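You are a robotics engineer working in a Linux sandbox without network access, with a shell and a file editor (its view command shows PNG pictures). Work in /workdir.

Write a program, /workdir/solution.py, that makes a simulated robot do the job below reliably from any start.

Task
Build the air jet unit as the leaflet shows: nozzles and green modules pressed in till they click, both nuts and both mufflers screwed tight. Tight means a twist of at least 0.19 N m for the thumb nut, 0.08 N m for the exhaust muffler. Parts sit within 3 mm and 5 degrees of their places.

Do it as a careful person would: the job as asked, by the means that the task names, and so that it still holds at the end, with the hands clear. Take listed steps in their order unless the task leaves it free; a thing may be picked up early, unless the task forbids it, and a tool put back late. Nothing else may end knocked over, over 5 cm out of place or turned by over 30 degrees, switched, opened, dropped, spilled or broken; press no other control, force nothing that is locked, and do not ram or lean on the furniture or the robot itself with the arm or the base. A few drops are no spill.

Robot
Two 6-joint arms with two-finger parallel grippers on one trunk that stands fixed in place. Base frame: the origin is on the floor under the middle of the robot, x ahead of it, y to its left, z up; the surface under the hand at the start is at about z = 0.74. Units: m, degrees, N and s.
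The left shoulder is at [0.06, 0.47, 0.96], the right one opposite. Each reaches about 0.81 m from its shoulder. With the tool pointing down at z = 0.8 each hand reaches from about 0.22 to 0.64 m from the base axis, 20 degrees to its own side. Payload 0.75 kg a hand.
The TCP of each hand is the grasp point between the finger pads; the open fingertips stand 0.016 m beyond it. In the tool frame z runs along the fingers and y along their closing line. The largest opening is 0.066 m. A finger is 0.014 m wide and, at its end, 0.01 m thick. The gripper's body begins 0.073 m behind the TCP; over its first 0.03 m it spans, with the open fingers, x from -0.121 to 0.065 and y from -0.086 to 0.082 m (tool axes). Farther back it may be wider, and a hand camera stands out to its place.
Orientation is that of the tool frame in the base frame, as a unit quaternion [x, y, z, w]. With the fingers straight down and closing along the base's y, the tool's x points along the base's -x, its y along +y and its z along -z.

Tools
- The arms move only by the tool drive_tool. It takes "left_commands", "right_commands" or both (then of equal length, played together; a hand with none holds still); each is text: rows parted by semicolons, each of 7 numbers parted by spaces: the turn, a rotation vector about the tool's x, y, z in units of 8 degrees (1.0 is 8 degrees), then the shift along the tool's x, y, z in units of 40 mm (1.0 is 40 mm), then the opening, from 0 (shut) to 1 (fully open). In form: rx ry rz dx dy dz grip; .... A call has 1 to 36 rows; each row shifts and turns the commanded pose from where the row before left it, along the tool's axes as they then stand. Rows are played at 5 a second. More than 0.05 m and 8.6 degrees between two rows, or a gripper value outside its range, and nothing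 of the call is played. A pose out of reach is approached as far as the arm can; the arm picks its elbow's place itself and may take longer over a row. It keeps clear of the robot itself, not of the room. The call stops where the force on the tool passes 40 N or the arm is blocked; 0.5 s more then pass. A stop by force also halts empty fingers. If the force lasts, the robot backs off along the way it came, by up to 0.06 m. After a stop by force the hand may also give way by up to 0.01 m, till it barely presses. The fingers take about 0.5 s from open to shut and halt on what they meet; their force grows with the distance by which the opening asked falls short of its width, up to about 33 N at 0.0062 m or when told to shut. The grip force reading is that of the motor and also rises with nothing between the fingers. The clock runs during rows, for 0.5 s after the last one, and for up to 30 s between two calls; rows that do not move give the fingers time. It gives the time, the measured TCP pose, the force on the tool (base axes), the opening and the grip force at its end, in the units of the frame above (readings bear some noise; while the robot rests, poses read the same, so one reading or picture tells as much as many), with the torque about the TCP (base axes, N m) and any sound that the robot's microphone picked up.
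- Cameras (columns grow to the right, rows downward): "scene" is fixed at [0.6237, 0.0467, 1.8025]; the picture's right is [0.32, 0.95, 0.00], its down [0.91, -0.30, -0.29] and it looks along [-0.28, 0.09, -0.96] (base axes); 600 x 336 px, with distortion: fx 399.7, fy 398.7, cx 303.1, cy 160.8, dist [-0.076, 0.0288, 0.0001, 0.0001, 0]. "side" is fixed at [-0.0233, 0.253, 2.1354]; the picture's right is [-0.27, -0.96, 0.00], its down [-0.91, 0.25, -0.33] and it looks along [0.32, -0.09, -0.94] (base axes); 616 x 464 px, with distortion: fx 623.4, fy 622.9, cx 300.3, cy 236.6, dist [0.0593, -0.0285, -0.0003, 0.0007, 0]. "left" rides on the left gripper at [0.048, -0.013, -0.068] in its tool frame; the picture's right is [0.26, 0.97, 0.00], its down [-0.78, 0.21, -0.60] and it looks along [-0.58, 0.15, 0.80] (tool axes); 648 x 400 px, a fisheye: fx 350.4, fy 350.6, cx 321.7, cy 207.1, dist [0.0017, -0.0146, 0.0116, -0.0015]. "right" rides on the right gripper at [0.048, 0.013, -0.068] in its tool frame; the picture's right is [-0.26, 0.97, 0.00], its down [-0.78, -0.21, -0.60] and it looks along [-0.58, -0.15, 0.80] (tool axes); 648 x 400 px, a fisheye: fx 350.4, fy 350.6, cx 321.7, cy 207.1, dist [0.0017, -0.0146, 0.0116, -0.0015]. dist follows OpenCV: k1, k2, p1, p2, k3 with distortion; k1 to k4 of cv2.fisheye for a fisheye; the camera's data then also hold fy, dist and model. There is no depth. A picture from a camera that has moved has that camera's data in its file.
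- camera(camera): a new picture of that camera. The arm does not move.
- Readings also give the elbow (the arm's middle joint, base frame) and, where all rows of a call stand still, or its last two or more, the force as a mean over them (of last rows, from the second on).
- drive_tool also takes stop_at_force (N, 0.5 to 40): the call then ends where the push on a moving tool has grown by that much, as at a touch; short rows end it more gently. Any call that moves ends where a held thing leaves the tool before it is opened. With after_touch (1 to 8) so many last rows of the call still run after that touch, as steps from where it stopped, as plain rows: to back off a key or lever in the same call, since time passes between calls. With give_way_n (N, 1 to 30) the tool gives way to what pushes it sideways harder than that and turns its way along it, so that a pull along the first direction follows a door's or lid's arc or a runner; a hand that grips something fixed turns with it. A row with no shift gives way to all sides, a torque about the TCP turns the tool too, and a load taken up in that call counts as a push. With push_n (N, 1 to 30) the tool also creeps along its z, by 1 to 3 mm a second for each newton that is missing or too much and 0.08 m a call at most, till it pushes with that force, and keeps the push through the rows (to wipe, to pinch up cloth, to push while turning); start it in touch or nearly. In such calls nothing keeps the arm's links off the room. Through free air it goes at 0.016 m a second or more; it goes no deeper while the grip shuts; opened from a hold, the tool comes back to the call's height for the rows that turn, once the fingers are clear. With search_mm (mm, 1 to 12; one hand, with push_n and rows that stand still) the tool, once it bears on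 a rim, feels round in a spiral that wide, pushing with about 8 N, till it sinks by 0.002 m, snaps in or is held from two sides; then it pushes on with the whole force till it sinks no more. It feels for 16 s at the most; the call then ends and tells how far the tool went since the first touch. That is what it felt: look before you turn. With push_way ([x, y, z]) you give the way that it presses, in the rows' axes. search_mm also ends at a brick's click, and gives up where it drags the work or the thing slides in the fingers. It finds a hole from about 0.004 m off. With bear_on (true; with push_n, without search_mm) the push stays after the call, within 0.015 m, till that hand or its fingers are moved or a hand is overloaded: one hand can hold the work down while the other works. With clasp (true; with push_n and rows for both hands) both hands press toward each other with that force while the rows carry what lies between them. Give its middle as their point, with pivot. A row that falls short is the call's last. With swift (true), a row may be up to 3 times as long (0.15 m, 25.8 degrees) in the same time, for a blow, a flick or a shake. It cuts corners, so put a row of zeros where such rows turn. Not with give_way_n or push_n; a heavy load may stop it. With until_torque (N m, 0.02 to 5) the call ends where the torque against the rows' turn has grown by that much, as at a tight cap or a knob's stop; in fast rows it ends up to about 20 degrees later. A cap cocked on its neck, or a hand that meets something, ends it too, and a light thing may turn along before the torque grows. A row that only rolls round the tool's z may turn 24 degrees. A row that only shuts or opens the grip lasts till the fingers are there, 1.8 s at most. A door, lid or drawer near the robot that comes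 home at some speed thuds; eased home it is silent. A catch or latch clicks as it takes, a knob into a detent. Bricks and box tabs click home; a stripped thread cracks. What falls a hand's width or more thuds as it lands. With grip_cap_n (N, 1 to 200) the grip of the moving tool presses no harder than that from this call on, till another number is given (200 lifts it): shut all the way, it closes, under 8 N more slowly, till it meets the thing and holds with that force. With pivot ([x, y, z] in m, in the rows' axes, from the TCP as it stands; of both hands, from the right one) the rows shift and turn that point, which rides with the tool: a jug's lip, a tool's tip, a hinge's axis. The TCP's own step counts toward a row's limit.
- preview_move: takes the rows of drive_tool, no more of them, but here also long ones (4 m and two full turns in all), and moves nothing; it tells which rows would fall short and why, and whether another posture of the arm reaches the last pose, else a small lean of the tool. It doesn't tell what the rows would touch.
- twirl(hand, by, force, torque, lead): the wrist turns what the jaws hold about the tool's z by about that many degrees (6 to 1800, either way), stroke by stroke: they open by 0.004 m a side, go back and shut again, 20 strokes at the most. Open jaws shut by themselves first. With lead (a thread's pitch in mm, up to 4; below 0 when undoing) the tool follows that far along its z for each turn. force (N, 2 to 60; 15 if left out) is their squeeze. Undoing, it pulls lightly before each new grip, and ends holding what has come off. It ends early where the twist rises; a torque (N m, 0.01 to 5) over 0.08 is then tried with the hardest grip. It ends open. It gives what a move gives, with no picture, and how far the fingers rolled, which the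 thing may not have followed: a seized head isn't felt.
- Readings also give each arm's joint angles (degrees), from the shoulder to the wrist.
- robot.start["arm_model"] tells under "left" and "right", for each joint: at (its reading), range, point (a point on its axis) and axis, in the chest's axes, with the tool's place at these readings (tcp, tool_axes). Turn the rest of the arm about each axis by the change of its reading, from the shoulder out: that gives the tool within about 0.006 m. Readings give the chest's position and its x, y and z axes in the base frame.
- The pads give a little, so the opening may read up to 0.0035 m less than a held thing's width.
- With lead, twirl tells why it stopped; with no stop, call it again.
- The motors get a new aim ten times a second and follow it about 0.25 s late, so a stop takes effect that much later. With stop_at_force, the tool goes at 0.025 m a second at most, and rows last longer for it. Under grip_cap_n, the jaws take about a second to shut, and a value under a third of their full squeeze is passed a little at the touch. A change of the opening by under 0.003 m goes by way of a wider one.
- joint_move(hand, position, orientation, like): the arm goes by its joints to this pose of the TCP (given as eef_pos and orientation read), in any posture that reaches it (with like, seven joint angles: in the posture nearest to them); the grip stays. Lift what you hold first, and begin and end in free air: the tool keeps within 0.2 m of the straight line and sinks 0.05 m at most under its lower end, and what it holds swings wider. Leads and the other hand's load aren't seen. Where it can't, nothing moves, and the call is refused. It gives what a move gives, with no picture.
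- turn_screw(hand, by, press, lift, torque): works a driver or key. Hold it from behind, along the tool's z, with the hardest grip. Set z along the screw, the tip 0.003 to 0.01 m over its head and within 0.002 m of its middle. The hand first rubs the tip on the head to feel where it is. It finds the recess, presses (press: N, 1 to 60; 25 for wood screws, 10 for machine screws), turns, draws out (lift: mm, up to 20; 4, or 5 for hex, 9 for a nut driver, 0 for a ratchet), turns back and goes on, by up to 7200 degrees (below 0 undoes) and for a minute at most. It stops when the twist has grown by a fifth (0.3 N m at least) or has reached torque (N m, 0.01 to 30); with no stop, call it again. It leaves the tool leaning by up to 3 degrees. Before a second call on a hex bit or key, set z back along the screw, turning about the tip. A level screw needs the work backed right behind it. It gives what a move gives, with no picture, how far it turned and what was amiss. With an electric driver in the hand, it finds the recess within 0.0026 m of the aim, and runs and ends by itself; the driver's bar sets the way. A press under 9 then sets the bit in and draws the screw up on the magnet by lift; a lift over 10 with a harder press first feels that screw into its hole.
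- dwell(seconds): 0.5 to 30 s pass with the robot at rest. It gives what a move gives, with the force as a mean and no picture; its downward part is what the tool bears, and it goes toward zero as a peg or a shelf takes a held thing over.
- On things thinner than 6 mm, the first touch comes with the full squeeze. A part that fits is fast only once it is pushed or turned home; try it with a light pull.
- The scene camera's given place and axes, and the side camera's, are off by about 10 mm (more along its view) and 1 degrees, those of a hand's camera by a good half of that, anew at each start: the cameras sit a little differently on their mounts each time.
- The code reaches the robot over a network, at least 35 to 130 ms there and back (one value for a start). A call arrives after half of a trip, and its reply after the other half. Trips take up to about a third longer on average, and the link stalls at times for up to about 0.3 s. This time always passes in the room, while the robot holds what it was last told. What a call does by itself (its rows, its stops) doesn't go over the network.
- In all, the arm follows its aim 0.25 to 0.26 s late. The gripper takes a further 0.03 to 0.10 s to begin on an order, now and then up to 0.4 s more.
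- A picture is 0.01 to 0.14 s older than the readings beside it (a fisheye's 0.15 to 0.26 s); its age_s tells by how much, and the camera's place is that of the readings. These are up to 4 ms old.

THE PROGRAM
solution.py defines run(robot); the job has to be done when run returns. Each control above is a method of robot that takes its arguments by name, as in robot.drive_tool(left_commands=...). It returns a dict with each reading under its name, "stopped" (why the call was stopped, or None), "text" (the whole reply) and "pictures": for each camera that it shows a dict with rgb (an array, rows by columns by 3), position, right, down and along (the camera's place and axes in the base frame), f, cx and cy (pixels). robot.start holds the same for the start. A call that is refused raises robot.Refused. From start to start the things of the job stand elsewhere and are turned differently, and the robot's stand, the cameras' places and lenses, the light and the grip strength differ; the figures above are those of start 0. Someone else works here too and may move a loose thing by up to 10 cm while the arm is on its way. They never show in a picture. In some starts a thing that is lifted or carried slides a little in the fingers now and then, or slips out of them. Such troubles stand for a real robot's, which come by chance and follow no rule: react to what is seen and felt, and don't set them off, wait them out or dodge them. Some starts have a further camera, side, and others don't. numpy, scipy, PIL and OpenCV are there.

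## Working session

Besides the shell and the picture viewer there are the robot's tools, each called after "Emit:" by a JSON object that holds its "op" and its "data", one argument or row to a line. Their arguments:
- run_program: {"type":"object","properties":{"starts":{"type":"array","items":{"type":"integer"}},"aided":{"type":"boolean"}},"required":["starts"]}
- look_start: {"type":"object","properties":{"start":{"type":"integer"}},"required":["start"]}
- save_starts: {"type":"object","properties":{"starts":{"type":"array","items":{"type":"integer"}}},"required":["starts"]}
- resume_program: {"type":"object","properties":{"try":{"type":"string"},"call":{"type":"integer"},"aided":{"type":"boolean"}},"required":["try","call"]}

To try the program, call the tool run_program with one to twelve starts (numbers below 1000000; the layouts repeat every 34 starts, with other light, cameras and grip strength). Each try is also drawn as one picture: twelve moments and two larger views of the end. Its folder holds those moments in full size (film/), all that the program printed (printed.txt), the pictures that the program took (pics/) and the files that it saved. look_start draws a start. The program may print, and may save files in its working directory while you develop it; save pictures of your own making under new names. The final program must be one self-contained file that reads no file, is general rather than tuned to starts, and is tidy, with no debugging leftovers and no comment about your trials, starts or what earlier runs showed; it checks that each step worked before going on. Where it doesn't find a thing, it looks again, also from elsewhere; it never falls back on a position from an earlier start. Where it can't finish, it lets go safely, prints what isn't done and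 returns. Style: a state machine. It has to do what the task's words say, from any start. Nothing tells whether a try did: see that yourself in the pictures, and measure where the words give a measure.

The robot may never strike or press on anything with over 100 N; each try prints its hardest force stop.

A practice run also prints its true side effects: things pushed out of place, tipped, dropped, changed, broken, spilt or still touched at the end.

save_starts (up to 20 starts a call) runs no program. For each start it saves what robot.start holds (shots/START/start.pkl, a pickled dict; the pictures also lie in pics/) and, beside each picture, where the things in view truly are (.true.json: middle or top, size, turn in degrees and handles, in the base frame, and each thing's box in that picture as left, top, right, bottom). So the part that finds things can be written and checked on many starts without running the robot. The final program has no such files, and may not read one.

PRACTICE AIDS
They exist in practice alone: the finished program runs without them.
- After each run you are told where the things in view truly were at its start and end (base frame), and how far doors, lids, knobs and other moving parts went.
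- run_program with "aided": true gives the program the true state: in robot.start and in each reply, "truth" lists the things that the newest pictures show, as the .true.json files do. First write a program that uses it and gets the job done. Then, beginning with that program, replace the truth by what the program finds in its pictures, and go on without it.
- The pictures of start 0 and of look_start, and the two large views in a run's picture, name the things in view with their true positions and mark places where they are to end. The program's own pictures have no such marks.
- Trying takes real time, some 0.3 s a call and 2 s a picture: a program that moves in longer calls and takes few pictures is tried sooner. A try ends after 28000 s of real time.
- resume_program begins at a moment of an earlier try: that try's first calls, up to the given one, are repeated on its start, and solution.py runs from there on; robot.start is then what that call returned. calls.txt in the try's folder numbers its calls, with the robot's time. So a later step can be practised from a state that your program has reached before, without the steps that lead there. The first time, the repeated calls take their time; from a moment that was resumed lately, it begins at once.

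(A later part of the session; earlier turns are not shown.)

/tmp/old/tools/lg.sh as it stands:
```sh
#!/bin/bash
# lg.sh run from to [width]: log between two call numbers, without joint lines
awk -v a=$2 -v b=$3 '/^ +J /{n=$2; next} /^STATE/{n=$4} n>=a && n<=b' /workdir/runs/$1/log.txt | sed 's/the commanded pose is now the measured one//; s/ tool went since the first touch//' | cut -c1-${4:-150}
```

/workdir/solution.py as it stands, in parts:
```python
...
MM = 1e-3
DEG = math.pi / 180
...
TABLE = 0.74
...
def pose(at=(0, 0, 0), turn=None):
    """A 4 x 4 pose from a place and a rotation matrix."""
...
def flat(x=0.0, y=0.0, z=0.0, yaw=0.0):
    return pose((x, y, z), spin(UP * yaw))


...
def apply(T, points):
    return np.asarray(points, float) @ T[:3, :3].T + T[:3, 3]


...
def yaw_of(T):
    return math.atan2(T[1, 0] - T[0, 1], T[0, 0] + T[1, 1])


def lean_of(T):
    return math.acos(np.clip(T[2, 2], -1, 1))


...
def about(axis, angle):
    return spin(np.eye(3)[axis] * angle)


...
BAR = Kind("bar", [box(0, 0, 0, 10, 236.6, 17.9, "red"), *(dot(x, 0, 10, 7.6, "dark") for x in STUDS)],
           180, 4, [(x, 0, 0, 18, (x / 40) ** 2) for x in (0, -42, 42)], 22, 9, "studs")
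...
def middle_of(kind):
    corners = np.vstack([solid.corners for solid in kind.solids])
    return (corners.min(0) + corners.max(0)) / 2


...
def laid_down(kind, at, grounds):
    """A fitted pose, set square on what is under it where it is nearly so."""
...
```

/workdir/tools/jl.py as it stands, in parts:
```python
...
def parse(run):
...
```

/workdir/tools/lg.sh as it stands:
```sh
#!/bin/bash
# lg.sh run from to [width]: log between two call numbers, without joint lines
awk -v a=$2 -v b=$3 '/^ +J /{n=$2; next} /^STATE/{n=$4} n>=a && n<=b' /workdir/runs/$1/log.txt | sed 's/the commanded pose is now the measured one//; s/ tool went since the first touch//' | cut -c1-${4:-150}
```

```bash
cd /workdir; tools/lg.sh 030_start150 92 125 190 | grep -v "slid$\|   J " | cut -c1-190; echo ------; tools/lg.sh 030_start150 730 760 190 | grep -v "slid$\|   J " | cut -c1-190;  echo ------; tools/lg.sh 030_start155 418 450 190 | grep -v "slid$\|   J " | cut -c1-190
```

```text
   pic 24 call 94 left
   obs manifold 0.94 222 [0.21 0.81 0.18] [ 0.17  0.1  -0.05]
   load nozzle 0.9 46 [-0.87  0.15 -0.59] [-0.31 -1.2   0.02] 
   settled 4 [ 0.32 -0.14 -1.54] [-0.32 -0.09 -0.15]
   pic 25 call 101 left
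   obs manifold 0.92 189 [ 0.22  0.2  -0.08] [ 0.09 -0.02 -0.16]
   load nozzle 0.83 43 [-0.54  0.08 -0.86] [-0.18 -0.03  0.02] 
   aligned [ 0.15 -1.28 -1.95 -1.43  0.02 -0.24]
STATE sink call 101 t 247.6 fit nozzle
   lower 8.95 10.8 [-0.4 -0.9  0.9]
   lower 4.45 9.9 [0.5 0.1 8.7]
STATE click call 103 t 250.4 fit nozzle
   STOP left [ 3.6 -1.9  8.2] the left: [-0.0008, -0.0001, -0.0001]
   pressed 20 9.63
   pic 26 call 106 left
   obs manifold 0.94 175 [ 0.58 -0.21 -0.28] [ 0.05 -0.09 -0.13]
   load nozzle 0.75 38 [-0.44  0.01 -0.97] [ 0.21  0.41 -0.05] 
   sunk [1.88 2.77 9.88 1.01 0.88 0.1 ]
SETBACK call 106 click the nozzle did not go into its seat
STATE recover call 106 t 268.0 fit nozzle
STATE carry call 107 t 270.7 fit nozzle
   drop 0.37 [410.36 200.46 764.  ] True
STATE align call 107 t 270.7 fit nozzle
   pic 27 call 109 left
   obs manifold 0.92 232 [-0.04  0.43 -0.34] [ 0.16  0.   -0.06]
   load nozzle 0.9 43 [-0.99  0.17 -0.54] [-0.18 -1.5  -0.02] 
   settled 1 [ 0.24 -0.84 -0.66] [ 0.08 -0.37 -0.07]
   pic 28 call 113 left
   obs manifold 0.9 170 [0.15 0.36 0.18] [ 0.07 -0.   -0.05]
   load nozzle 0.94 49 [-0.85  0.18 -0.62] [-0.31 -0.87  0.01] 
   aligned [ 0.11 -1.09 -0.45 -0.52 -0.18 -0.15]
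STATE sink call 113 t 275.6 fit nozzle
   lower 7.45 9.56 [-2.2  1.2  6.3]
STATE click call 114 t 277.0 fit nozzle
      [115] ['heard: snap']
   STOP left [-1.8  0.6  4.8] the left: [0.0011, -0.0012, -0.0099] | heard: snap | stopped in row 3 (left hand): it sank and bears again, or is held from two sides; 
   pressed 20 -0.15
STATE release call 116 t 280.5 fit nozzle
STATE review call 118 t 283.4 fit nozzle
   pic 29 call 119 left
   obs manifold 0.92 304 [0.14 0.   0.16] [-0.01 -0.05  0.05]
   part nozzle 1.0 60 [ 0.   -0.09 -0.04] [-0.16  0.29 -0.03]
STATE choose call 119 t 283.4 fit nozzle
   pick 1.05 right tilt 6.0 across 14 [ 384.17 -102.69  774.64]
STATE approach call 119 t 283.4 fit nozzle
   pic 30 call 124 right
   obs tray 0.98 234 [-0.93  0.07 -0.59] [ 0.01 -0.05  0.04]
   part nozzle 1.0 68 [-0.01 -0.1  -0.01] [-0.08 -0.04  0.03]
STATE grip call 124 t 295.0 fit nozzle
------
   settled 3 [ 0.72 -0.17 -1.08] [-0.3  -0.23  0.01]
   pic 140 call 734 left
   obs manifold 0.88 416 [-0.45 -0.17  0.38] [-0.12 -0.09  0.05]
   load module 1.0 79 [ 0.39 -0.06 -1.15] [ 0.52  0.32 -0.19] 
   aligned [-0.03 -0.73 -1.03 -0.39  0.15  0.06]
STATE sink call 734 t 1404.3 fit module
   lower 6.33 8.32 [-0.6 -1.7  2.6]
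   lower 3 7.58 [-3.   2.9 13.4]
STATE click call 736 t 1407.2 fit module
   STOP left [-0.3 -2.4  9.2] the left: [-0.0007, -0.0001, -0.0001]
   pressed 20 7.44
   pic 141 call 739 left
   obs manifold 0.87 431 [-0.05  0.04  0.26] [-0.06 -0.06  0.04]
   load module 0.92 71 [ 0.4  -0.04 -1.22] [0.09 0.33 0.1 ] 
   sunk [ 0.79  2.24  7.74  1.5   0.24 -1.84]
   STOP left [5.7 3.6 7.5] the left: [-0.0003, 0.0015, -0.0006]
   pressed 28 7.68
   pic 142 call 742 left
   obs manifold 0.85 450 [ 0.1   0.2  -0.19] [ 0.01 -0.08  0.05]
   load module 0.97 76 [ 0.38 -0.05 -1.28] [0.13 0.4  0.14] 
   sunk [1.16 5.87 7.65 2.77 0.38 0.63]
SETBACK call 742 click the module did not go into its seat
STATE recover call 742 t 1443.1 fit module
STATE carry call 743 t 1445.9 fit module
   drop 0.13 [299.26 230.31 762.9 ] True
STATE align call 743 t 1445.9 fit module
   pic 143 call 745 left
   obs manifold 0.85 447 [-0.3  -0.05 -0.44] [-0.1   0.01  0.15]
   load module 0.96 75 [ 0.24  0.   -0.89] [ 0.47  0.48 -0.28] 
   settled 3 [ 0.25  0.47 -0.73] [ 0.28 -0.12 -0.23]
   pic 144 call 751 left
   obs manifold 0.87 422 [ 0.42 -0.13  0.24] [-0.1  -0.09 -0.03]
   load module 0.96 75 [ 0.36 -0.05 -1.22] [ 0.23  0.46 -0.08] 
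   aligned [ 0.18  0.04 -0.76 -0.01 -0.11 -0.12]
STATE sink call 751 t 1453.1 fit module
   lower 6.06 6.6 [ 0.1 -0.9  4.4]
   lower 3 4.69 [-3.9  3.2 10.4]
STATE click call 753 t 1455.9 fit module
      [754] ['heard: snap']
   STOP left [-0.6 -0.9  3.4] the left: [0.0, 0.0003, -0.0048] | heard: snap | stopped in row 3 (left hand): it sank and bears again, or is held from two sides; 
   pressed 20 0.02
STATE release call 755 t 1472.4 fit module
STATE review call 757 t 1475.5 fit module
   pic 145 call 758 left
   obs manifold 0.79 581 [ 0.   -0.28  0.  ] [-0.1  -0.08  0.01]
   part module 0.96 109 [0.54 0.2  0.68] [ 0.61 -0.64 -0.37]
STATE choose call 758 t 1475.5 fit module
   pick 1.42 right tilt 0.0 across 28 [ 327.93 -104.63  779.  ]
STATE approach call 758 t 1475.5 fit module
------
   settled 1 [-0.78 -0.31 -0.39] [-0.35  0.28 -0.29]
   shut 24.6 28.0 [-5.9 -0.1 -0.1]
STATE lift call 419 t 774.3 fit nut
   pic 94 call 421 left
   load nut 0.99 78 [0.05 0.09 0.05] [-0.3   0.    0.32] 
STATE carry call 421 t 776.8 fit nut
   drop 0.1 [369.97 275.44 795.1 ] True
STATE align call 421 t 776.8 fit nut
   pic 95 call 424 left
   obs manifold 0.84 373 [-1.1  -0.38 -0.05] [ 0.05  0.2  -0.15]
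   load nut 0.85 56 [ 0.27  0.08 -0.22] [-0.22 -0.03  0.22] 
   settled 0 [-0.06  0.73 -1.08] [0.2  0.08 0.1 ]
   pic 96 call 427 left
   obs manifold 0.84 372 [-0.11  0.16 -0.07] [-0.    0.11 -0.05]
   load nut 0.88 59 [ 0.25  0.07 -0.18] [-0.2  -0.14  0.2 ] 
   aligned [-0.34  0.96 -1.    0.39  0.17  0.  ]
STATE sink call 427 t 784.1 fit nut
   lower 11.0 11.44 [ 0.3 -0.3  1.7]
   lower 6.5 10.42 [-3.1  1.6 11.4]
   STOP left [-0.1 -4.   7.8] the left: [-0.0001, 0.0001, -0.0003]
   pressed 7 10.57
   lower 6.07 10.22 [-2.4  1.4 10.3]
   STOP left [-2.5  3.1  8.8] the left: [0.0074, 0.0047, -0.0003]
   pressed 7 9.92
   lower 5.42 9.77 [-2.6  1.1 10.2]
   pic 97 call 436 left
   obs manifold 0.8 366 [-0.55 -0.18 -0.46] [-0.04  0.23 -0.13]
   load nut 0.82 50 [-0.1   0.15 -0.29] [-0.18  1.67  0.08] 
   sunk [ 8.77  4.99 10.1  -1.32  0.47 -0.04]
SETBACK call 436 sink the nut did not go into its seat
STATE recover call 436 t 821.4 fit nut
STATE carry call 437 t 823.9 fit nut
   drop 0.1 [370.03 275.32 795.1 ] True
STATE align call 437 t 823.9 fit nut
   pic 98 call 439 left
   obs manifold 0.83 386 [-0.6  -0.38 -0.07] [-0.03  0.11 -0.05]
   load nut 0.87 53 [-0.09  0.13 -0.34] [-0.19  1.61  0.07] 
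   settled 2 [-0.89  0.09 -0.46] [ 0.24  0.45 -0.12]
   pic 99 call 444 left
   obs manifold 0.84 374 [-0.4   0.1   0.02] [-0.    0.15  0.  ]
   load nut 0.82 51 [-0.03  0.11 -0.37] [-0.2   1.66  0.07] 
   aligned [-1.33  0.22 -0.73  0.27  0.42 -0.1 ]
   settled 1 [ 0.16 -0.29 -0.68] [0.07 0.02 0.09]
   pic 100 call 447 left
   obs manifold 0.85 374 [ 0.02  0.28 -0.06] [0.01 0.11 0.02]
   load nut 0.86 54 [-0.04  0.12 -0.43] [-0.19  1.83  0.08] 
   aligned [ 0.02 -0.29 -0.67  0.04 -0.09  0.11]
STATE sink call 447 t 831.9 fit nut
   lower 10.67 10.83 [-0.1 -1.1  1.2]
   lower 6.17 6.52 [ 0.2 -0.1  0.4]
   lower 2.8 4.85 [-0.9  2.5  8.8]
   pic 101 call 451 left
   obs manifold 0.86 399 [-0.25 -0.17 -0.05] [-0.02  0.13  0.03]
   load nut 0.91 62 [ 0.44  0.04 -0.76] [-0.16  0.8   0.05] 
   sunk [ 0.21 -0.16  5.11 -0.26 -1.02 -0.13]
```

```bash
cd /workdir; python3 build.py && python3 -c "import ast;ast.parse(open('solution.py').read())" && cp solution.py /tmp/sol_031.py && rm -rf /tmp/src_031 && cp -r src /tmp/src_031; pkill -f tsurvey; pkill -f tbar; python3 - <<'EOF'
import sys; sys.path[:0]=['/workdir/src','/workdir/tools']
from k_bench import *
for roll in (0,12,-17,42,60,110,157,180):
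    at=flat(.5,.1,TABLE+.003,1.0)@pose(turn=about(0,roll*DEG)@about(1,1*DEG))
    r=laid_down(BAR,at,[]); print(roll,np.round(r[:3,3]/MM,1),round(lean_of(r)/DEG,1),round(yaw_of(r)/DEG,1),np.round((apply(r,middle_of(BAR))-apply(at,middle_of(BAR)))/MM,1))
EOF
```

```text
2455 lines
0 [500.  100.1 740. ] 0.0 57.3 [ 0.  0. -3.]
12 [500.9  99.5 740. ] 0.0 57.5 [ 0.   0.  -2.9]
-17 [498.8 100.9 740. ] 0.0 57.0 [ 0.   0.  -2.8]
42 [502.9  98.3 740. ] 0.0 58.0 [ 0.   0.  -1.7]
60 [499.4 100.4 749. ] 90.0 58.2 [0.  0.  3.4]
110 [499.7 100.2 749. ] 90.0 58.2 [0.  0.  7.7]
157 [501.7  99.  740. ] 0.0 57.7 [0.  0.  6.6]
180 [500.  100.1 740. ] 0.0 57.3 [0. 0. 7.]
```

Emit:
{"op": "run_program", "data": {
  "starts": [225,233,236,216,219,221,217,220,226,227,228,224]
}}

```text
start 225: the program ran to its end; ended at 1672 s after 932 calls; force stops 0; side effects: none; picture: runs/031_start225/film.png
truly, at the start (base frame, m): valve manifold middle [0.398, 0.196, 0.773], turned -95.0 degrees; solenoid valve middle [0.398, 0.409, 0.756], turned -62.0 degrees; solenoid valve middle [0.502, 0.535, 0.756], turned -132.0 degrees; solenoid valve middle [0.596, 0.297, 0.756], turned 114.0 degrees; solenoid valve middle [0.599, 0.42, 0.756], turned -36.0 degrees; clamp bar middle [0.569, 0.122, 0.745], turned -113.0 degrees; driver module middle [0.346, 0.007, 0.764], turned -94.0 degrees; air nozzle middle [0.401, 0.003, 0.763], turned 176.0 degrees; driver module middle [0.343, -0.039, 0.764], turned -94.0 degrees; air nozzle middle [0.398, -0.043, 0.763], turned 176.0 degrees; driver module middle [0.34, -0.085, 0.764], turned -94.0 degrees; air nozzle middle [0.395, -0.089, 0.763], turned 176.0 degrees; driver module middle [0.336, -0.131, 0.764], turned -94.0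 degrees; air nozzle middle [0.391, -0.135, 0.763], turned 176.0 degrees; thumb nut middle [0.44, -0.222, 0.748], turned -18.0 degrees; exhaust muffler middle [0.449, -0.024, 0.765], turned 176.0 degrees
truly, at the end (base frame, m): valve manifold middle [0.395, 0.197, 0.773], turned -95.0 degrees; solenoid valve middle [0.405, 0.259, 0.777], turned -96.0 degrees; solenoid valve middle [0.4, 0.218, 0.777], turned -97.0 degrees; solenoid valve middle [0.393, 0.133, 0.777], turned -95.0 degrees; solenoid valve middle [0.397, 0.176, 0.777], turned -95.0 degrees; clamp bar middle [0.41, 0.196, 0.79], turned -95.0 degrees; driver module middle [0.346, 0.264, 0.78], turned -95.0 degrees; air nozzle middle [0.46, 0.254, 0.782], turned -80.0 degrees; driver module middle [0.342, 0.222, 0.78], turned -95.0 degrees; air nozzle middle [0.456, 0.212, 0.783], turned -49.0 degrees; driver module middle [0.338, 0.181, 0.78], turned -95.0 degrees; air nozzle middle [0.452, 0.17, 0.782], turned 39.0 degrees; driver module middle [0.335, 0.139, 0.78], turned 85.0 degrees; air nozzle middle [0.449, 0.128, 0.783], turned 82.0 degrees; thumb nut middle [0.42, 0.3, 0.803], turned 153.0 degrees; exhaust muffler middle [0.358, 0.316, 0.781], turned -109.0 degrees
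SETBACK call 390 approach the nut is not where it was
END calls 932 t 1671.6 pics 177 left 0

start 233: the program ran to its end; ended at 2170 s after 1202 calls; force stops 0; side effects: none; picture: runs/031_start233/film.png
truly, at the start (base frame, m): valve manifold middle [0.465, 0.146, 0.773], turned -82.0 degrees; solenoid valve middle [0.366, 0.394, 0.756], turned -151.0 degrees; solenoid valve middle [0.508, 0.391, 0.756], turned -62.0 degrees; solenoid valve middle [0.447, 0.511, 0.756], turned -75.0 degrees; solenoid valve middle [0.693, 0.318, 0.756], turned 18.0 degrees; clamp bar middle [0.585, 0.172, 0.745], turned -89.0 degrees; driver module middle [0.49, -0.049, 0.764], turned -122.0 degrees; air nozzle middle [0.536, -0.078, 0.763], turned 148.0 degrees; driver module middle [0.465, -0.088, 0.764], turned -122.0 degrees; air nozzle middle [0.512, -0.117, 0.763], turned 148.0 degrees; driver module middle [0.44, -0.127, 0.764], turned -122.0 degrees; air nozzle middle [0.487, -0.156, 0.763], turned 148.0 degrees; driver module middle [0.416, -0.166, 0.764], turned -122.0 degrees; air nozzle middle [0.462, -0.195, 0.763], turned 148.0 degrees; thumb nut middle [0.64, 0.062, 0.748], turned -95.0 degrees; exhaust muffler middle [0.566, -0.124, 0.765], turned 148.0 degrees
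truly, at the end (base frame, m): valve manifold middle [0.461, 0.146, 0.773], turned -83.0 degrees; solenoid valve middle [0.458, 0.209, 0.777], turned -83.0 degrees; solenoid valve middle [0.468, 0.126, 0.777], turned -83.0 degrees; solenoid valve middle [0.463, 0.168, 0.777], turned -83.0 degrees; solenoid valve middle [0.473, 0.085, 0.777], turned -84.0 degrees; clamp bar middle [0.477, 0.148, 0.79], turned -83.0 degrees; driver module middle [0.4, 0.203, 0.78], turned -83.0 degrees; air nozzle middle [0.514, 0.216, 0.783], turned 82.0 degrees; driver module middle [0.405, 0.161, 0.78], turned -83.0 degrees; air nozzle middle [0.519, 0.174, 0.782], turned 82.0 degrees; driver module middle [0.41, 0.119, 0.78], turned -83.0 degrees; air nozzle middle [0.523, 0.132, 0.782], turned 81.0 degrees; driver module middle [0.415, 0.077, 0.78], turned -83.0 degrees; air nozzle middle [0.528, 0.091, 0.783], turned -173.0 degrees; thumb nut middle [0.49, 0.044, 0.803], turned -173.0 degrees; exhaust muffler middle [0.401, 0.256, 0.781], turned -159.0 degrees
SETBACK call 356 haul the valve is not where it was
END calls 1202 t 2169.7 pics 204 left 0

start 236: the program ran to its end; ended at 1797 s after 1087 calls; force stops 0; side effects: none; picture: runs/031_start236/film.png
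truly, at the start (base frame, m): valve manifold middle [0.457, 0.185, 0.773], turned -99.0 degrees; solenoid valve middle [0.617, 0.303, 0.756], turned -55.0 degrees; solenoid valve middle [0.552, 0.49, 0.756], turned 98.0 degrees; solenoid valve middle [0.536, 0.378, 0.756], turned -76.0 degrees; solenoid valve middle [0.385, 0.456, 0.756], turned 45.0 degrees; clamp bar middle [0.628, 0.099, 0.745], turned -91.0 degrees; driver module middle [0.388, -0.014, 0.764], turned -96.0 degrees; air nozzle middle [0.443, -0.02, 0.763], turned 174.0 degrees; driver module middle [0.383, -0.06, 0.764], turned -96.0 degrees; air nozzle middle [0.438, -0.066, 0.763], turned 174.0 degrees; driver module middle [0.378, -0.106, 0.764], turned -96.0 degrees; air nozzle middle [0.433, -0.112, 0.763], turned 174.0 degrees; driver module middle [0.373, -0.151, 0.764], turned -96.0 degrees; air nozzle middle [0.428, -0.157, 0.763], turned 174.0 degrees; thumb nut middle [0.613, -0.076, 0.748], turned 48.0 degrees; exhaust muffler middle [0.49, -0.048, 0.765], turned 174.0 degrees
truly, at the end (base frame, m): valve manifold middle [0.457, 0.185, 0.773], turned -98.0 degrees; solenoid valve middle [0.451, 0.122, 0.777], turned -99.0 degrees; solenoid valve middle [0.458, 0.164, 0.777], turned -98.0 degrees; solenoid valve middle [0.464, 0.205, 0.777], turned -99.0 degrees; solenoid valve middle [0.47, 0.246, 0.777], turned -98.0 degrees; clamp bar middle [0.472, 0.183, 0.79], turned -98.0 degrees; driver module middle [0.412, 0.255, 0.78], turned -98.0 degrees; air nozzle middle [0.525, 0.238, 0.783], turned 127.0 degrees; driver module middle [0.406, 0.214, 0.78], turned -98.0 degrees; air nozzle middle [0.519, 0.197, 0.782], turned -114.0 degrees; driver module middle [0.4, 0.172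, 0.78], turned -98.0 degrees; air nozzle middle [0.513, 0.155, 0.783], turned 96.0 degrees; driver module middle [0.393, 0.13, 0.78], turned -98.0 degrees; air nozzle middle [0.507, 0.114, 0.783], turned 157.0 degrees; thumb nut middle [0.488, 0.286, 0.803], turned 131.0 degrees; exhaust muffler middle [0.427, 0.306, 0.781], turned -129.0 degrees
SETBACK call 246 click the nozzle did not go into its seat
SETBACK call 485 review the bar is not down in its seat
END calls 1087 t 1797.1 pics 204 left 0

start 216: the program ran to its end; ended at 1060 s after 454 calls; force stops 0; side effects: none; picture: runs/031_start216/film.png
truly, at the start (base frame, m): valve manifold middle [0.414, 0.16, 0.773], turned -90.0 degrees; solenoid valve middle [0.569, 0.12, 0.756], turned 177.0 degrees; solenoid valve middle [0.365, 0.385, 0.756], turned -86.0 degrees; solenoid valve middle [0.61, 0.311, 0.756], turned -1.0 degrees; solenoid valve middle [0.467, 0.386, 0.756], turned 16.0 degrees; clamp bar middle [0.617, 0.048, 0.745], turned 88.0 degrees; driver module middle [0.318, -0.036, 0.764], turned -82.0 degrees; air nozzle middle [0.372, -0.028, 0.763], turned -172.0 degrees; driver module middle [0.324, -0.082, 0.764], turned -82.0 degrees; air nozzle middle [0.379, -0.074, 0.763], turned -172.0 degrees; driver module middle [0.331, -0.127, 0.764], turned -82.0 degrees; air nozzle middle [0.386, -0.119, 0.763], turned -172.0 degrees; driver module middle [0.338, -0.173, 0.764], turned -82.0 degrees; air nozzle middle [0.392, -0.165, 0.763], turned -172.0 degrees; thumb nut middle [0.62, 0.208, 0.748], turned 56.0 degrees; exhaust muffler middle [0.425, -0.044, 0.765], turned -172.0 degrees
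truly, at the end (base frame, m): valve manifold middle [0.414, 0.16, 0.773], turned -90.0 degrees; solenoid valve middle [0.418, 0.138, 0.777], turned -90.0 degrees; solenoid valve middle [0.577, 0.505, 0.756], turned 92.0 degrees; solenoid valve middle [0.418, 0.181, 0.777], turned -91.0 degrees; solenoid valve middle [0.418, 0.223, 0.777], turned -90.0 degrees; clamp bar middle [0.617, 0.048, 0.745], turned 88.0 degrees; driver module middle [0.317, -0.036, 0.764], turned -82.0 degrees; air nozzle middle [0.474, 0.223, 0.782], turned 180.0 degrees; driver module middle [0.323, -0.082, 0.764], turned -82.0 degrees; air nozzle middle [0.474, 0.181, 0.782], turned 149.0 degrees; driver module middle [0.33, -0.128, 0.764], turned -82.0 degrees; air nozzle middle [0.474, 0.139, 0.782], turned 92.0 degrees; driver module middle [0.336, -0.173, 0.764], turned -82.0 degrees; air nozzle middle [0.474, 0.097, 0.783], turned -180.0 degrees; thumb nut middle [0.62, 0.208, 0.748], turned 56.0 degrees; exhaust muffler middle [0.424, -0.045, 0.765], turned -172.0 degrees
SETBACK call 217 align the valve has left the fingers
SETBACK call 373 set_down something is in the way of the valve
SETBACK call 383 set_down something is in the way of the valve
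SETBACK call 394 set_down something is in the way of the valve
SETBACK call 405 set_down something is in the way of the valve
SETBACK call 414 set_down something is in the way of the valve
SETBACK call 424 set_down something is in the way of the valve
SETBACK call 434 set_down something is in the way of the valve
SETBACK call 445 set_down something is in the way of the valve
SETBACK call 446 carry there is no place for the valve
SETBACK call 447 carry there is no place for the valve
Stopped, since there is no place for the valve. Not done: fit valve, fit bar, fit nut, fit nut, run down nut, tighten nut, tighten nut, tighten nut, fit module, fit module, fit module, fit module, fit muffler, fit muffler, tighten muffler, tighten muffler.
END calls 454 t 1060.3 pics 92 left 16

start 219: the program ran to its end; ended at 2111 s after 1248 calls; force stops 0; side effects: none; picture: runs/031_start219/film.png
truly, at the start (base frame, m): valve manifold middle [0.464, 0.151, 0.773], turned -80.0 degrees; solenoid valve middle [0.376, 0.528, 0.756], turned -111.0 degrees; solenoid valve middle [0.653, 0.132, 0.756], turned -17.0 degrees; solenoid valve middle [0.623, 0.021, 0.756], turned 56.0 degrees; solenoid valve middle [0.539, 0.351, 0.756], turned 94.0 degrees; clamp bar middle [0.522, 0.462, 0.745], turned 5.0 degrees; driver module middle [0.36, -0.087, 0.764], turned -68.0 degrees; air nozzle middle [0.411, -0.066, 0.763], turned -158.0 degrees; driver module middle [0.378, -0.13, 0.764], turned -68.0 degrees; air nozzle middle [0.429, -0.109, 0.763], turned -158.0 degrees; driver module middle [0.395, -0.172, 0.764], turned -68.0 degrees; air nozzle middle [0.446, -0.151, 0.763], turned -158.0 degrees; driver module middle [0.413, -0.215, 0.764], turned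 -68.0 degrees; air nozzle middle [0.464, -0.194, 0.763], turned -158.0 degrees; thumb nut middle [0.601, 0.21, 0.748], turned 83.0 degrees; exhaust muffler middle [0.466, -0.068, 0.765], turned -158.0 degrees
truly, at the end (base frame, m): valve manifold middle [0.462, 0.152, 0.773], turned -81.0 degrees; solenoid valve middle [0.457, 0.215, 0.777], turned -81.0 degrees; solenoid valve middle [0.476, 0.09, 0.777], turned -81.0 degrees; solenoid valve middle [0.47, 0.132, 0.777], turned -82.0 degrees; solenoid valve middle [0.463, 0.173, 0.777], turned -82.0 degrees; clamp bar middle [0.478, 0.154, 0.79], turned -81.0 degrees; driver module middle [0.399, 0.205, 0.78], turned -81.0 degrees; air nozzle middle [0.512, 0.223, 0.782], turned -113.0 degrees; driver module middle [0.405, 0.164, 0.78], turned -81.0 degrees; air nozzle middle [0.518, 0.182, 0.783], turned 99.0 degrees; driver module middle [0.412, 0.123, 0.78], turned -81.0 degrees; air nozzle middle [0.525, 0.14, 0.783], turned 97.0 degrees; driver module middle [0.418, 0.081, 0.78], turned 99.0 degrees; air nozzle middle [0.531, 0.099, 0.783], turned -155.0 degrees; thumb nut middle [0.462, 0.258, 0.803], turned 106.0 degrees; exhaust muffler middle [0.398, 0.259, 0.781], turned -111.0 degrees
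END calls 1248 t 2111.4 pics 203 left 0

start 221: the program ran to its end; ended at 1411 s after 850 calls; force stops 0; side effects: none; picture: runs/031_start221/film.png
truly, at the start (base frame, m): valve manifold middle [0.34, 0.162, 0.773], turned 100.0 degrees; solenoid valve middle [0.369, 0.467, 0.756], turned 140.0 degrees; solenoid valve middle [0.459, 0.477, 0.756], turned 36.0 degrees; solenoid valve middle [0.295, 0.401, 0.756], turned -9.0 degrees; solenoid valve middle [0.481, 0.258, 0.756], turned -5.0 degrees; clamp bar middle [0.549, 0.269, 0.745], turned -90.0 degrees; driver module middle [0.273, -0.07, 0.764], turned -66.0 degrees; air nozzle middle [0.323, -0.048, 0.763], turned -156.0 degrees; driver module middle [0.292, -0.112, 0.764], turned -66.0 degrees; air nozzle middle [0.342, -0.09, 0.763], turned -156.0 degrees; driver module middle [0.31, -0.154, 0.764], turned -66.0 degrees; air nozzle middle [0.36, -0.132, 0.763], turned -156.0 degrees; driver module middle [0.329, -0.196, 0.764], turned -66.0 degrees; air nozzle middle [0.379, -0.174, 0.763], turned -156.0 degrees; thumb nut middle [0.475, 0.138, 0.748], turned 37.0 degrees; exhaust muffler middle [0.378, -0.048, 0.765], turned -156.0 degrees
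truly, at the end (base frame, m): valve manifold middle [0.34, 0.162, 0.773], turned 100.0 degrees; solenoid valve middle [0.34, 0.14, 0.777], turned 100.0 degrees; solenoid valve middle [0.333, 0.182, 0.777], turned 100.0 degrees; solenoid valve middle [0.348, 0.1, 0.777], turned 100.0 degrees; solenoid valve middle [0.325, 0.223, 0.777], turned 100.0 degrees; clamp bar middle [0.324, 0.159, 0.79], turned -79.0 degrees; driver module middle [0.406, 0.11, 0.78], turned -80.0 degrees; air nozzle middle [0.292, 0.089, 0.782], turned -79.0 degrees; driver module middle [0.398, 0.151, 0.78], turned -80.0 degrees; air nozzle middle [0.285, 0.131, 0.783], turned 159.0 degrees; driver module middle [0.391, 0.193, 0.78], turned -80.0 degrees; air nozzle middle [0.277, 0.172, 0.783], turned -169.0 degrees; driver module middle [0.383, 0.234, 0.78], turned -80.0 degrees; air nozzle middle [0.27, 0.213, 0.782], turned -125.0 degrees; thumb nut middle [0.343, 0.056, 0.803], turned 28.0 degrees; exhaust muffler middle [0.407, 0.056, 0.781], turned -154.0 degrees
END calls 850 t 1410.6 pics 166 left 0

start 217: the program ran to its end; ended at 2080 s after 1188 calls; force stops 0; side effects: none; picture: runs/031_start217/film.png
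truly, at the start (base frame, m): valve manifold middle [0.331, 0.143, 0.773], turned -94.0 degrees; solenoid valve middle [0.346, 0.366, 0.756], turned 79.0 degrees; solenoid valve middle [0.267, 0.481, 0.756], turned -86.0 degrees; solenoid valve middle [0.256, 0.391, 0.756], turned 37.0 degrees; solenoid valve middle [0.468, 0.052, 0.756], turned -69.0 degrees; clamp bar middle [0.5, 0.298, 0.745], turned 111.0 degrees; driver module middle [0.32, -0.092, 0.764], turned -80.0 degrees; air nozzle middle [0.374, -0.083, 0.763], turned -170.0 degrees; driver module middle [0.328, -0.138, 0.764], turned -80.0 degrees; air nozzle middle [0.382, -0.128, 0.763], turned -170.0 degrees; driver module middle [0.335, -0.183, 0.764], turned -80.0 degrees; air nozzle middle [0.39, -0.174, 0.763], turned -170.0 degrees; driver module middle [0.343, -0.228, 0.764], turned -80.0 degrees; air nozzle middle [0.397, -0.219, 0.763], turned -170.0 degrees; thumb nut middle [0.565, -0.099, 0.748], turned 148.0 degrees; exhaust muffler middle [0.427, -0.097, 0.765], turned -170.0 degrees
truly, at the end (base frame, m): valve manifold middle [0.325, 0.143, 0.773], turned -97.0 degrees; solenoid valve middle [0.332, 0.163, 0.777], turned -97.0 degrees; solenoid valve middle [0.337, 0.204, 0.777], turned -98.0 degrees; solenoid valve middle [0.321, 0.08, 0.777], turned -97.0 degrees; solenoid valve middle [0.327, 0.122, 0.777], turned -97.0 degrees; clamp bar middle [0.341, 0.141, 0.79], turned 83.0 degrees; driver module middle [0.279, 0.212, 0.78], turned -97.0 degrees; air nozzle middle [0.393, 0.198, 0.783], turned 128.0 degrees; driver module middle [0.274, 0.17, 0.78], turned -97.0 degrees; air nozzle middle [0.387, 0.156, 0.783], turned 113.0 degrees; driver module middle [0.269,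 0.129, 0.78], turned -97.0 degrees; air nozzle middle [0.382, 0.114, 0.782], turned 113.0 degrees; driver module middle [0.263, 0.087, 0.78], turned 83.0 degrees; air nozzle middle [0.377, 0.073, 0.783], turned 173.0 degrees; thumb nut middle [0.328, 0.036, 0.803], turned 96.0 degrees; exhaust muffler middle [0.293, 0.264, 0.781], turned -121.0 degrees
SETBACK call 429 lift the bar has left the fingers
SETBACK call 719 screw the fingers did not get the nut
SETBACK call 726 screw the left hand was stopped on its way
SETBACK call 852 set_down the module has left the fingers
END calls 1188 t 2080.4 pics 211 left 0

start 220: the program ran to its end; ended at 1943 s after 1115 calls; force stops 0; side effects: none; picture: runs/031_start220/film.png
truly, at the start (base frame, m): valve manifold middle [0.346, 0.166, 0.773], turned -74.0 degrees; solenoid valve middle [0.528, 0.427, 0.756], turned 22.0 degrees; solenoid valve middle [0.44, 0.364, 0.756], turned 44.0 degrees; solenoid valve middle [0.513, 0.019, 0.756], turned -47.0 degrees; solenoid valve middle [0.332, 0.426, 0.756], turned -105.0 degrees; clamp bar middle [0.461, 0.529, 0.745], turned 175.0 degrees; driver module middle [0.282, -0.11, 0.764], turned -60.0 degrees; air nozzle middle [0.33, -0.083, 0.763], turned -150.0 degrees; driver module middle [0.305, -0.15, 0.764], turned -60.0 degrees; air nozzle middle [0.352, -0.123, 0.763], turned -150.0 degrees; driver module middle [0.328, -0.19, 0.764], turned -60.0 degrees; air nozzle middle [0.375, -0.163, 0.763], turned -150.0 degrees; driver module middle [0.35, -0.23, 0.764], turned -60.0 degrees; air nozzle middle [0.398, -0.203, 0.763], turned -150.0 degrees; thumb nut middle [0.519, 0.251, 0.748], turned 115.0 degrees; exhaust muffler middle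 [0.384, -0.078, 0.765], turned -150.0 degrees
truly, at the end (base frame, m): valve manifold middle [0.345, 0.166, 0.773], turned -74.0 degrees; solenoid valve middle [0.355, 0.147, 0.777], turned -74.0 degrees; solenoid valve middle [0.343, 0.188, 0.777], turned -76.0 degrees; solenoid valve middle [0.366, 0.107, 0.777], turned -75.0 degrees; solenoid valve middle [0.332, 0.228, 0.777], turned -74.0 degrees; clamp bar middle [0.36, 0.17, 0.79], turned 106.0 degrees; driver module middle [0.275, 0.212, 0.78], turned -74.0 degrees; air nozzle middle [0.386, 0.243, 0.782], turned -44.0 degrees; driver module middle [0.287, 0.171, 0.78], turned -74.0 degrees; air nozzle middle [0.397, 0.202, 0.783], turned 74.0 degrees; driver module middle [0.298, 0.131, 0.78], turned -74.0 degrees; air nozzle middle [0.408, 0.162, 0.783], turned 90.0 degrees; driver module middle [0.31, 0.09, 0.78], turned 106.0 degrees; air nozzle middle [0.42, 0.122, 0.782], turned -170.0 degrees; thumb nut middle [0.332, 0.271, 0.803], turned -145.0 degrees; exhaust muffler middle [0.268, 0.265, 0.781], turned -72.0 degrees
SETBACK call 457 set_down the nut has left the fingers
END calls 1115 t 1942.8 pics 201 left 0

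start 226: the program ran to its end; ended at 1680 s after 1120 calls; force stops 0; side effects: none; picture: runs/031_start226/film.png
truly, at the start (base frame, m): valve manifold middle [0.293, 0.192, 0.773], turned -92.0 degrees; solenoid valve middle [0.349, 0.431, 0.756], turned 49.0 degrees; solenoid valve middle [0.469, 0.553, 0.756], turned 163.0 degrees; solenoid valve middle [0.231, 0.431, 0.756], turned 14.0 degrees; solenoid valve middle [0.321, 0.511, 0.756], turned -135.0 degrees; clamp bar middle [0.451, 0.351, 0.745], turned -71.0 degrees; driver module middle [0.286, -0.009, 0.764], turned -102.0 degrees; air nozzle middle [0.34, -0.02, 0.763], turned 168.0 degrees; driver module middle [0.277, -0.054, 0.764], turned -102.0 degrees; air nozzle middle [0.331, -0.066, 0.763], turned 168.0 degrees; driver module middle [0.268, -0.099, 0.764], turned -102.0 degrees; air nozzle middle [0.322, -0.111, 0.763], turned 168.0 degrees; driver module middle [0.258, -0.145, 0.764], turned -102.0 degrees; air nozzle middle [0.312, -0.156, 0.763], turned 168.0 degrees; thumb nut middle [0.561, 0.286, 0.748], turned -44.0 degrees; exhaust muffler middle [0.385, -0.053, 0.765], turned 168.0 degrees
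truly, at the end (base frame, m): valve manifold middle [0.291, 0.193, 0.773], turned -92.0 degrees; solenoid valve middle [0.296, 0.213, 0.777], turned -92.0 degrees; solenoid valve middle [0.295, 0.172, 0.777], turned -92.0 degrees; solenoid valve middle [0.294, 0.13, 0.777], turned -92.0 degrees; solenoid valve middle [0.297, 0.255, 0.777], turned -92.0 degrees; clamp bar middle [0.307, 0.192, 0.79], turned -92.0 degrees; driver module middle [0.238, 0.257, 0.78], turned 88.0 degrees; air nozzle middle [0.353, 0.254, 0.782], turned 118.0 degrees; driver module middle [0.237, 0.215, 0.78], turned 88.0 degrees; air nozzle middle [0.352, 0.212, 0.782], turned 163.0 degrees; driver module middle [0.236, 0.173, 0.78], turned 87.0 degrees; air nozzle middle [0.35, 0.17, 0.783], turned 133.0 degrees; driver module middle [0.235, 0.131, 0.78], turned 88.0 degrees; air nozzle middle [0.349, 0.128, 0.783], turned -168.0 degrees; thumb nut middle [0.31, 0.297, 0.803], turned 145.0 degrees; exhaust muffler middle [0.247, 0.31, 0.781], turned 43.0 degrees
END calls 1120 t 1679.7 pics 169 left 0

start 227: the program ran to its end; ended at 1772 s after 974 calls; force stops 0; side effects: none; picture: runs/031_start227/film.png
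truly, at the start (base frame, m): valve manifold middle [0.378, 0.141, 0.773], turned -86.0 degrees; solenoid valve middle [0.313, 0.482, 0.756], turned -134.0 degrees; solenoid valve middle [0.516, 0.445, 0.756], turned 21.0 degrees; solenoid valve middle [0.533, 0.316, 0.756], turned 33.0 degrees; solenoid valve middle [0.444, 0.401, 0.756], turned 24.0 degrees; clamp bar middle [0.616, 0.029, 0.745], turned -71.0 degrees; driver module middle [0.384, -0.086, 0.764], turned -92.0 degrees; air nozzle middle [0.439, -0.088, 0.763], turned 178.0 degrees; driver module middle [0.382, -0.132, 0.764], turned -92.0 degrees; air nozzle middle [0.437, -0.134, 0.763], turned 178.0 degrees; driver module middle [0.381, -0.178, 0.764], turned -92.0 degrees; air nozzle middle [0.436, -0.18, 0.763], turned 178.0 degrees; driver module middle [0.379, -0.224, 0.764], turned -92.0 degrees; air nozzle middle [0.434, -0.226, 0.763], turned 178.0 degrees; thumb nut middle [0.635, 0.317, 0.748], turned 63.0 degrees; exhaust muffler middle [0.488, -0.113, 0.765], turned 178.0 degrees
truly, at the end (base frame, m): valve manifold middle [0.378, 0.141, 0.773], turned -86.0 degrees; solenoid valve middle [0.377, 0.204, 0.777], turned -86.0 degrees; solenoid valve middle [0.384, 0.12, 0.777], turned -86.0 degrees; solenoid valve middle [0.386, 0.078, 0.777], turned -86.0 degrees; solenoid valve middle [0.381, 0.162, 0.777], turned -86.0 degrees; clamp bar middle [0.394, 0.141, 0.79], turned -86.0 degrees; driver module middle [0.319, 0.199, 0.78], turned -86.0 degrees; air nozzle middle [0.433, 0.208, 0.783], turned -130.0 degrees; driver module middle [0.322, 0.158, 0.78], turned -86.0 degrees; air nozzle middle [0.436, 0.166, 0.782], turned 95.0 degrees; driver module middle [0.325, 0.116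, 0.78], turned -86.0 degrees; air nozzle middle [0.44, 0.124, 0.782], turned 95.0 degrees; driver module middle [0.328, 0.074, 0.78], turned 94.0 degrees; air nozzle middle [0.443, 0.082, 0.783], turned 155.0 degrees; thumb nut middle [0.386, 0.247, 0.803], turned 50.0 degrees; exhaust muffler middle [0.323, 0.253, 0.781], turned -145.0 degrees
SETBACK call 860 sink the muffler did not go into its seat
END calls 974 t 1772.2 pics 196 left 0

start 228: the program ran to its end; ended at 1865 s after 1085 calls; force stops 0; side effects: none; picture: runs/031_start228/film.png
truly, at the start (base frame, m): valve manifold middle [0.317, 0.168, 0.773], turned -83.0 degrees; solenoid valve middle [0.487, 0.415, 0.756], turned -2.0 degrees; solenoid valve middle [0.42, 0.453, 0.756], turned 33.0 degrees; solenoid valve middle [0.321, 0.567, 0.756], turned 110.0 degrees; solenoid valve middle [0.386, 0.363, 0.756], turned -38.0 degrees; clamp bar middle [0.55, 0.147, 0.745], turned -78.0 degrees; driver module middle [0.331, -0.118, 0.764], turned -59.0 degrees; air nozzle middle [0.378, -0.089, 0.763], turned -149.0 degrees; driver module middle [0.355, -0.157, 0.764], turned -59.0 degrees; air nozzle middle [0.402, -0.129, 0.763], turned -149.0 degrees; driver module middle [0.379, -0.197, 0.764], turned -59.0 degrees; air nozzle middle [0.426, -0.168, 0.763], turned -149.0 degrees; driver module middle [0.403, -0.236, 0.764], turned -59.0 degrees; air nozzle middle [0.45, -0.207, 0.763], turned -149.0 degrees; thumb nut middle [0.471, 0.266, 0.748], turned 99.0 degrees; exhaust muffler middle [0.432, -0.083, 0.765], turned -149.0 degrees
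truly, at the end (base frame, m): valve manifold middle [0.317, 0.168, 0.773], turned -83.0 degrees; solenoid valve middle [0.329, 0.107, 0.777], turned -83.0 degrees; solenoid valve middle [0.324, 0.148, 0.777], turned -83.0 degrees; solenoid valve middle [0.312, 0.231, 0.777], turned -82.0 degrees; solenoid valve middle [0.318, 0.189, 0.777], turned -82.0 degrees; clamp bar middle [0.332, 0.171, 0.79], turned -83.0 degrees; driver module middle [0.254, 0.224, 0.78], turned 97.0 degrees; air nozzle middle [0.368, 0.239, 0.782], turned -113.0 degrees; driver module middle [0.26, 0.182, 0.78], turned 98.0 degrees; air nozzle middle [0.373, 0.197, 0.782], turned 97.0 degrees; driver module middle [0.265, 0.14, 0.78], turned -82.0 degrees; air nozzle middle [0.379, 0.155, 0.783], turned 94.0 degrees; driver module middle [0.271, 0.099, 0.78], turned 97.0 degrees; air nozzle middle [0.384, 0.114, 0.783], turned -173.0 degrees; thumb nut middle [0.319, 0.274, 0.803], turned 81.0 degrees; exhaust muffler middle [0.255, 0.277, 0.781], turned 111.0 degrees
SETBACK call 250 align the manifold is not where it was
END calls 1085 t 1865.0 pics 196 left 0

start 224: the program ran to its end; ended at 1614 s after 964 calls; force stops 0; side effects: none; picture: runs/031_start224/film.png
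truly, at the start (base frame, m): valve manifold middle [0.345, 0.143, 0.773], turned 86.0 degrees; solenoid valve middle [0.413, 0.533, 0.756], turned 21.0 degrees; solenoid valve middle [0.308, 0.363, 0.756], turned 150.0 degrees; solenoid valve middle [0.389, 0.35, 0.756], turned -40.0 degrees; solenoid valve middle [0.465, 0.464, 0.756], turned -1.0 degrees; clamp bar middle [0.523, 0.249, 0.745], turned -78.0 degrees; driver module middle [0.34, -0.044, 0.764], turned -93.0 degrees; air nozzle middle [0.395, -0.046, 0.763], turned 177.0 degrees; driver module middle [0.338, -0.09, 0.764], turned -93.0 degrees; air nozzle middle [0.393, -0.092, 0.763], turned 177.0 degrees; driver module middle [0.335, -0.135, 0.764], turned -93.0 degrees; air nozzle middle [0.39, -0.138, 0.763], turned 177.0 degrees; driver module middle [0.333, -0.181, 0.764], turned -93.0 degrees; air nozzle middle [0.388, -0.184, 0.763], turned 177.0 degrees; thumb nut middle [0.596, 0.236, 0.748], turned 69.0 degrees; exhaust muffler middle [0.444, -0.072, 0.765], turned 177.0 degrees
truly, at the end (base frame, m): valve manifold middle [0.345, 0.142, 0.773], turned 86.0 degrees; solenoid valve middle [0.342, 0.163, 0.777], turned 86.0 degrees; solenoid valve middle [0.337, 0.079, 0.777], turned 86.0 degrees; solenoid valve middle [0.34, 0.121, 0.777], turned 86.0 degrees; solenoid valve middle [0.346, 0.205, 0.777], turned 86.0 degrees; clamp bar middle [0.329, 0.143, 0.79], turned -94.0 degrees; driver module middle [0.396, 0.076, 0.78], turned -94.0 degrees; air nozzle middle [0.281, 0.083, 0.782], turned -109.0 degrees; driver module middle [0.399, 0.117, 0.78], turned -94.0 degrees; air nozzle middle [0.284, 0.125, 0.783], turned 131.0 degrees; driver module middle [0.402, 0.159, 0.78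], turned -94.0 degrees; air nozzle middle [0.287, 0.167, 0.782], turned 11.0 degrees; driver module middle [0.405, 0.201, 0.78], turned -94.0 degrees; air nozzle middle [0.289, 0.209, 0.782], turned 71.0 degrees; thumb nut middle [0.322, 0.038, 0.803], turned 74.0 degrees; exhaust muffler middle [0.384, 0.023, 0.781], turned -169.0 degrees
END calls 964 t 1613.8 pics 178 left 0
```

```bash
cd /workdir; tools/lg.sh 031_start216 335 400 170 | grep -v "slid$\|   J " | cut -c1-170
```

```text
   pic 77 call 337 left
   pic 78 call 340 left
   fallen 10.21 0.97 122 0.86 117 0.98 [398.14 367.64 750.31] 88.04
   fallen 9.94 0.98 126 0.85 106 0.98 [398.13 367.65 750.38] 88.09
   fallen 9.06 0.97 122 0.85 112 0.97 [398.15 367.63 750.28] 88.06
   fallen 8.48 0.93 118 0.95 76 0.9 [386.68 365.99 762.84] 178.86
   fallen 8.24 0.98 123 0.86 121 0.97 [398.15 367.63 750.28] 88.03
   fallen 7.44 0.9 114 0.94 76 0.91 [386.65 365.99 762.86] 178.92
   fallen 6.46 0.93 114 0.95 78 0.89 [386.76 366.01 762.71] 179.01
   fallen 4.51 0.7 86 0.63 77 0.7 [375.3  364.63 751.19] 92.01
   fallen 4.3 0.7 92 0.59 78 0.67 [375.32 364.66 751.16] 91.86
   fallen 4.22 0.67 91 0.41 54 0.68 [386.95 365.94 738.83] 0.54
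found fallen valve [398.15 367.64 751.9 ] 90.0
STATE choose call 340 t 732.4 fit valve
   pick 10.6 left tilt 90.0 across 60 [386.71 366.11 759.9 ]
STATE approach call 340 t 732.4 fit valve
   pic 79 call 343 left
   obs valve 0.93 198 [-0.25  0.07 -0.5 ] [0.04 0.19 0.08]
STATE grip call 343 t 766.6 fit valve
   settled 0 [-0.31  0.87 -1.15] [ 0.18 -0.01  0.06]
   shut 59.4 32.5 [-3.3  1.1  2.8]
STATE lift call 345 t 770.4 fit valve
   pic 80 call 347 left
   load valve 0.92 179 [-0.56 -0.16 -0.46] [-0.01  1.33 -0.39] 
STATE carry call 347 t 772.5 fit valve
   drop 9.28 [440.   323.27 751.9 ] False
STATE set_down call 347 t 772.5 fit valve
   pic 81 call 350 left
   load valve 0.83 162 [-0.27 -0.3  -0.91] [ 0.31  0.92 -0.2 ] 
   settled 0 [-0.35 -0.93 -0.26] [ 0.1   0.02 -0.46]
   lower -0.24 1.03 [-4.7  1.7  7.2]
   lower -3 0.95 [-5.6  1.3 10. ]
   pic 82 call 356 left
   obs valve 0.64 131 [ 0.12 -0.73 -0.05] [ 0.01 -0.02  0.05]
STATE choose call 356 t 798.4 fit valve
   pick 6.58 left tilt 48.0 across 60 [440.2  347.81 757.85]
STATE approach call 356 t 798.4 fit valve
   pic 83 call 359 left
   obs valve 0.61 101 [-0.42 -0.83  0.15] [-0.03  0.02  0.03]
STATE grip call 359 t 823.5 fit valve
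   settled 1 [-0.62 -0.37  0.21] [-0.09  0.15 -0.27]
   shut 59.3 32.2 [0.1 1.  4.4]
STATE lift call 362 t 828.1 fit valve
   pic 84 call 364 left
   load valve 0.82 131 [ 0.72  0.65 -1.  ] [ 0.41 -1.59  0.  ] 
STATE carry call 364 t 830.2 fit valve
   drop 4.59 [580. 260. 740.] False
STATE set_down call 364 t 830.2 fit valve
   pic 85 call 367 left
   load valve 0.01 1 [-0.05  0.01 -0.1 ] [-0.01 -0.02 -0.  ] 
   unsettled [ -6.41   3.69 -13.97] [ 1.13  1.23 -0.34]
   lower 13.47 17.76 [-11.1   3.6  21.6]
SETBACK call 373 set_down something is in the way of the valve
STATE recover call 373 t 853.4 fit valve
STATE carry call 374 t 856.0 fit valve
   drop 4.6 [520. 320. 740.] False
STATE set_down call 374 t 856.0 fit valve
   pic 86 call 377 left
   load valve 0.06 7 [-0.73 -0.   -0.25] [ 0.03 -0.1  -0.08] 
   unsettled [ -2.41   0.58 -11.58] [ 0.9   0.48 -0.04]
   lower 11.08 15.68 [-9.5  4.  25.1]
SETBACK call 383 set_down something is in the way of the valve
STATE recover call 383 t 875.3 fit valve
STATE carry call 384 t 878.1 fit valve
   drop 5.04 [580. 400. 740.] False
STATE set_down call 384 t 878.1 fit valve
   pic 87 call 388 left
   load valve 0.01 1 [ 0.13  0.03 -0.15] [-0.04  0.06  0.  ] 
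   unsettled [ -4.65   0.17 -11.65] [-0.71  1.02  0.35]
   lower 11.15 15.75 [-9.9  0.9 24.3]
SETBACK call 394 set_down something is in the way of the valve
STATE recover call 394 t 901.2 fit valve
STATE carry call 395 t 904.0 fit valve
   drop 6.01 [540. 120. 740.] False
STATE set_down call 395 t 904.0 fit valve
   pic 88 call 399 left
   load valve 0.07 9 [-2.5  -0.01 -3.21] [ 0.18  1.14 -0.27] 
```

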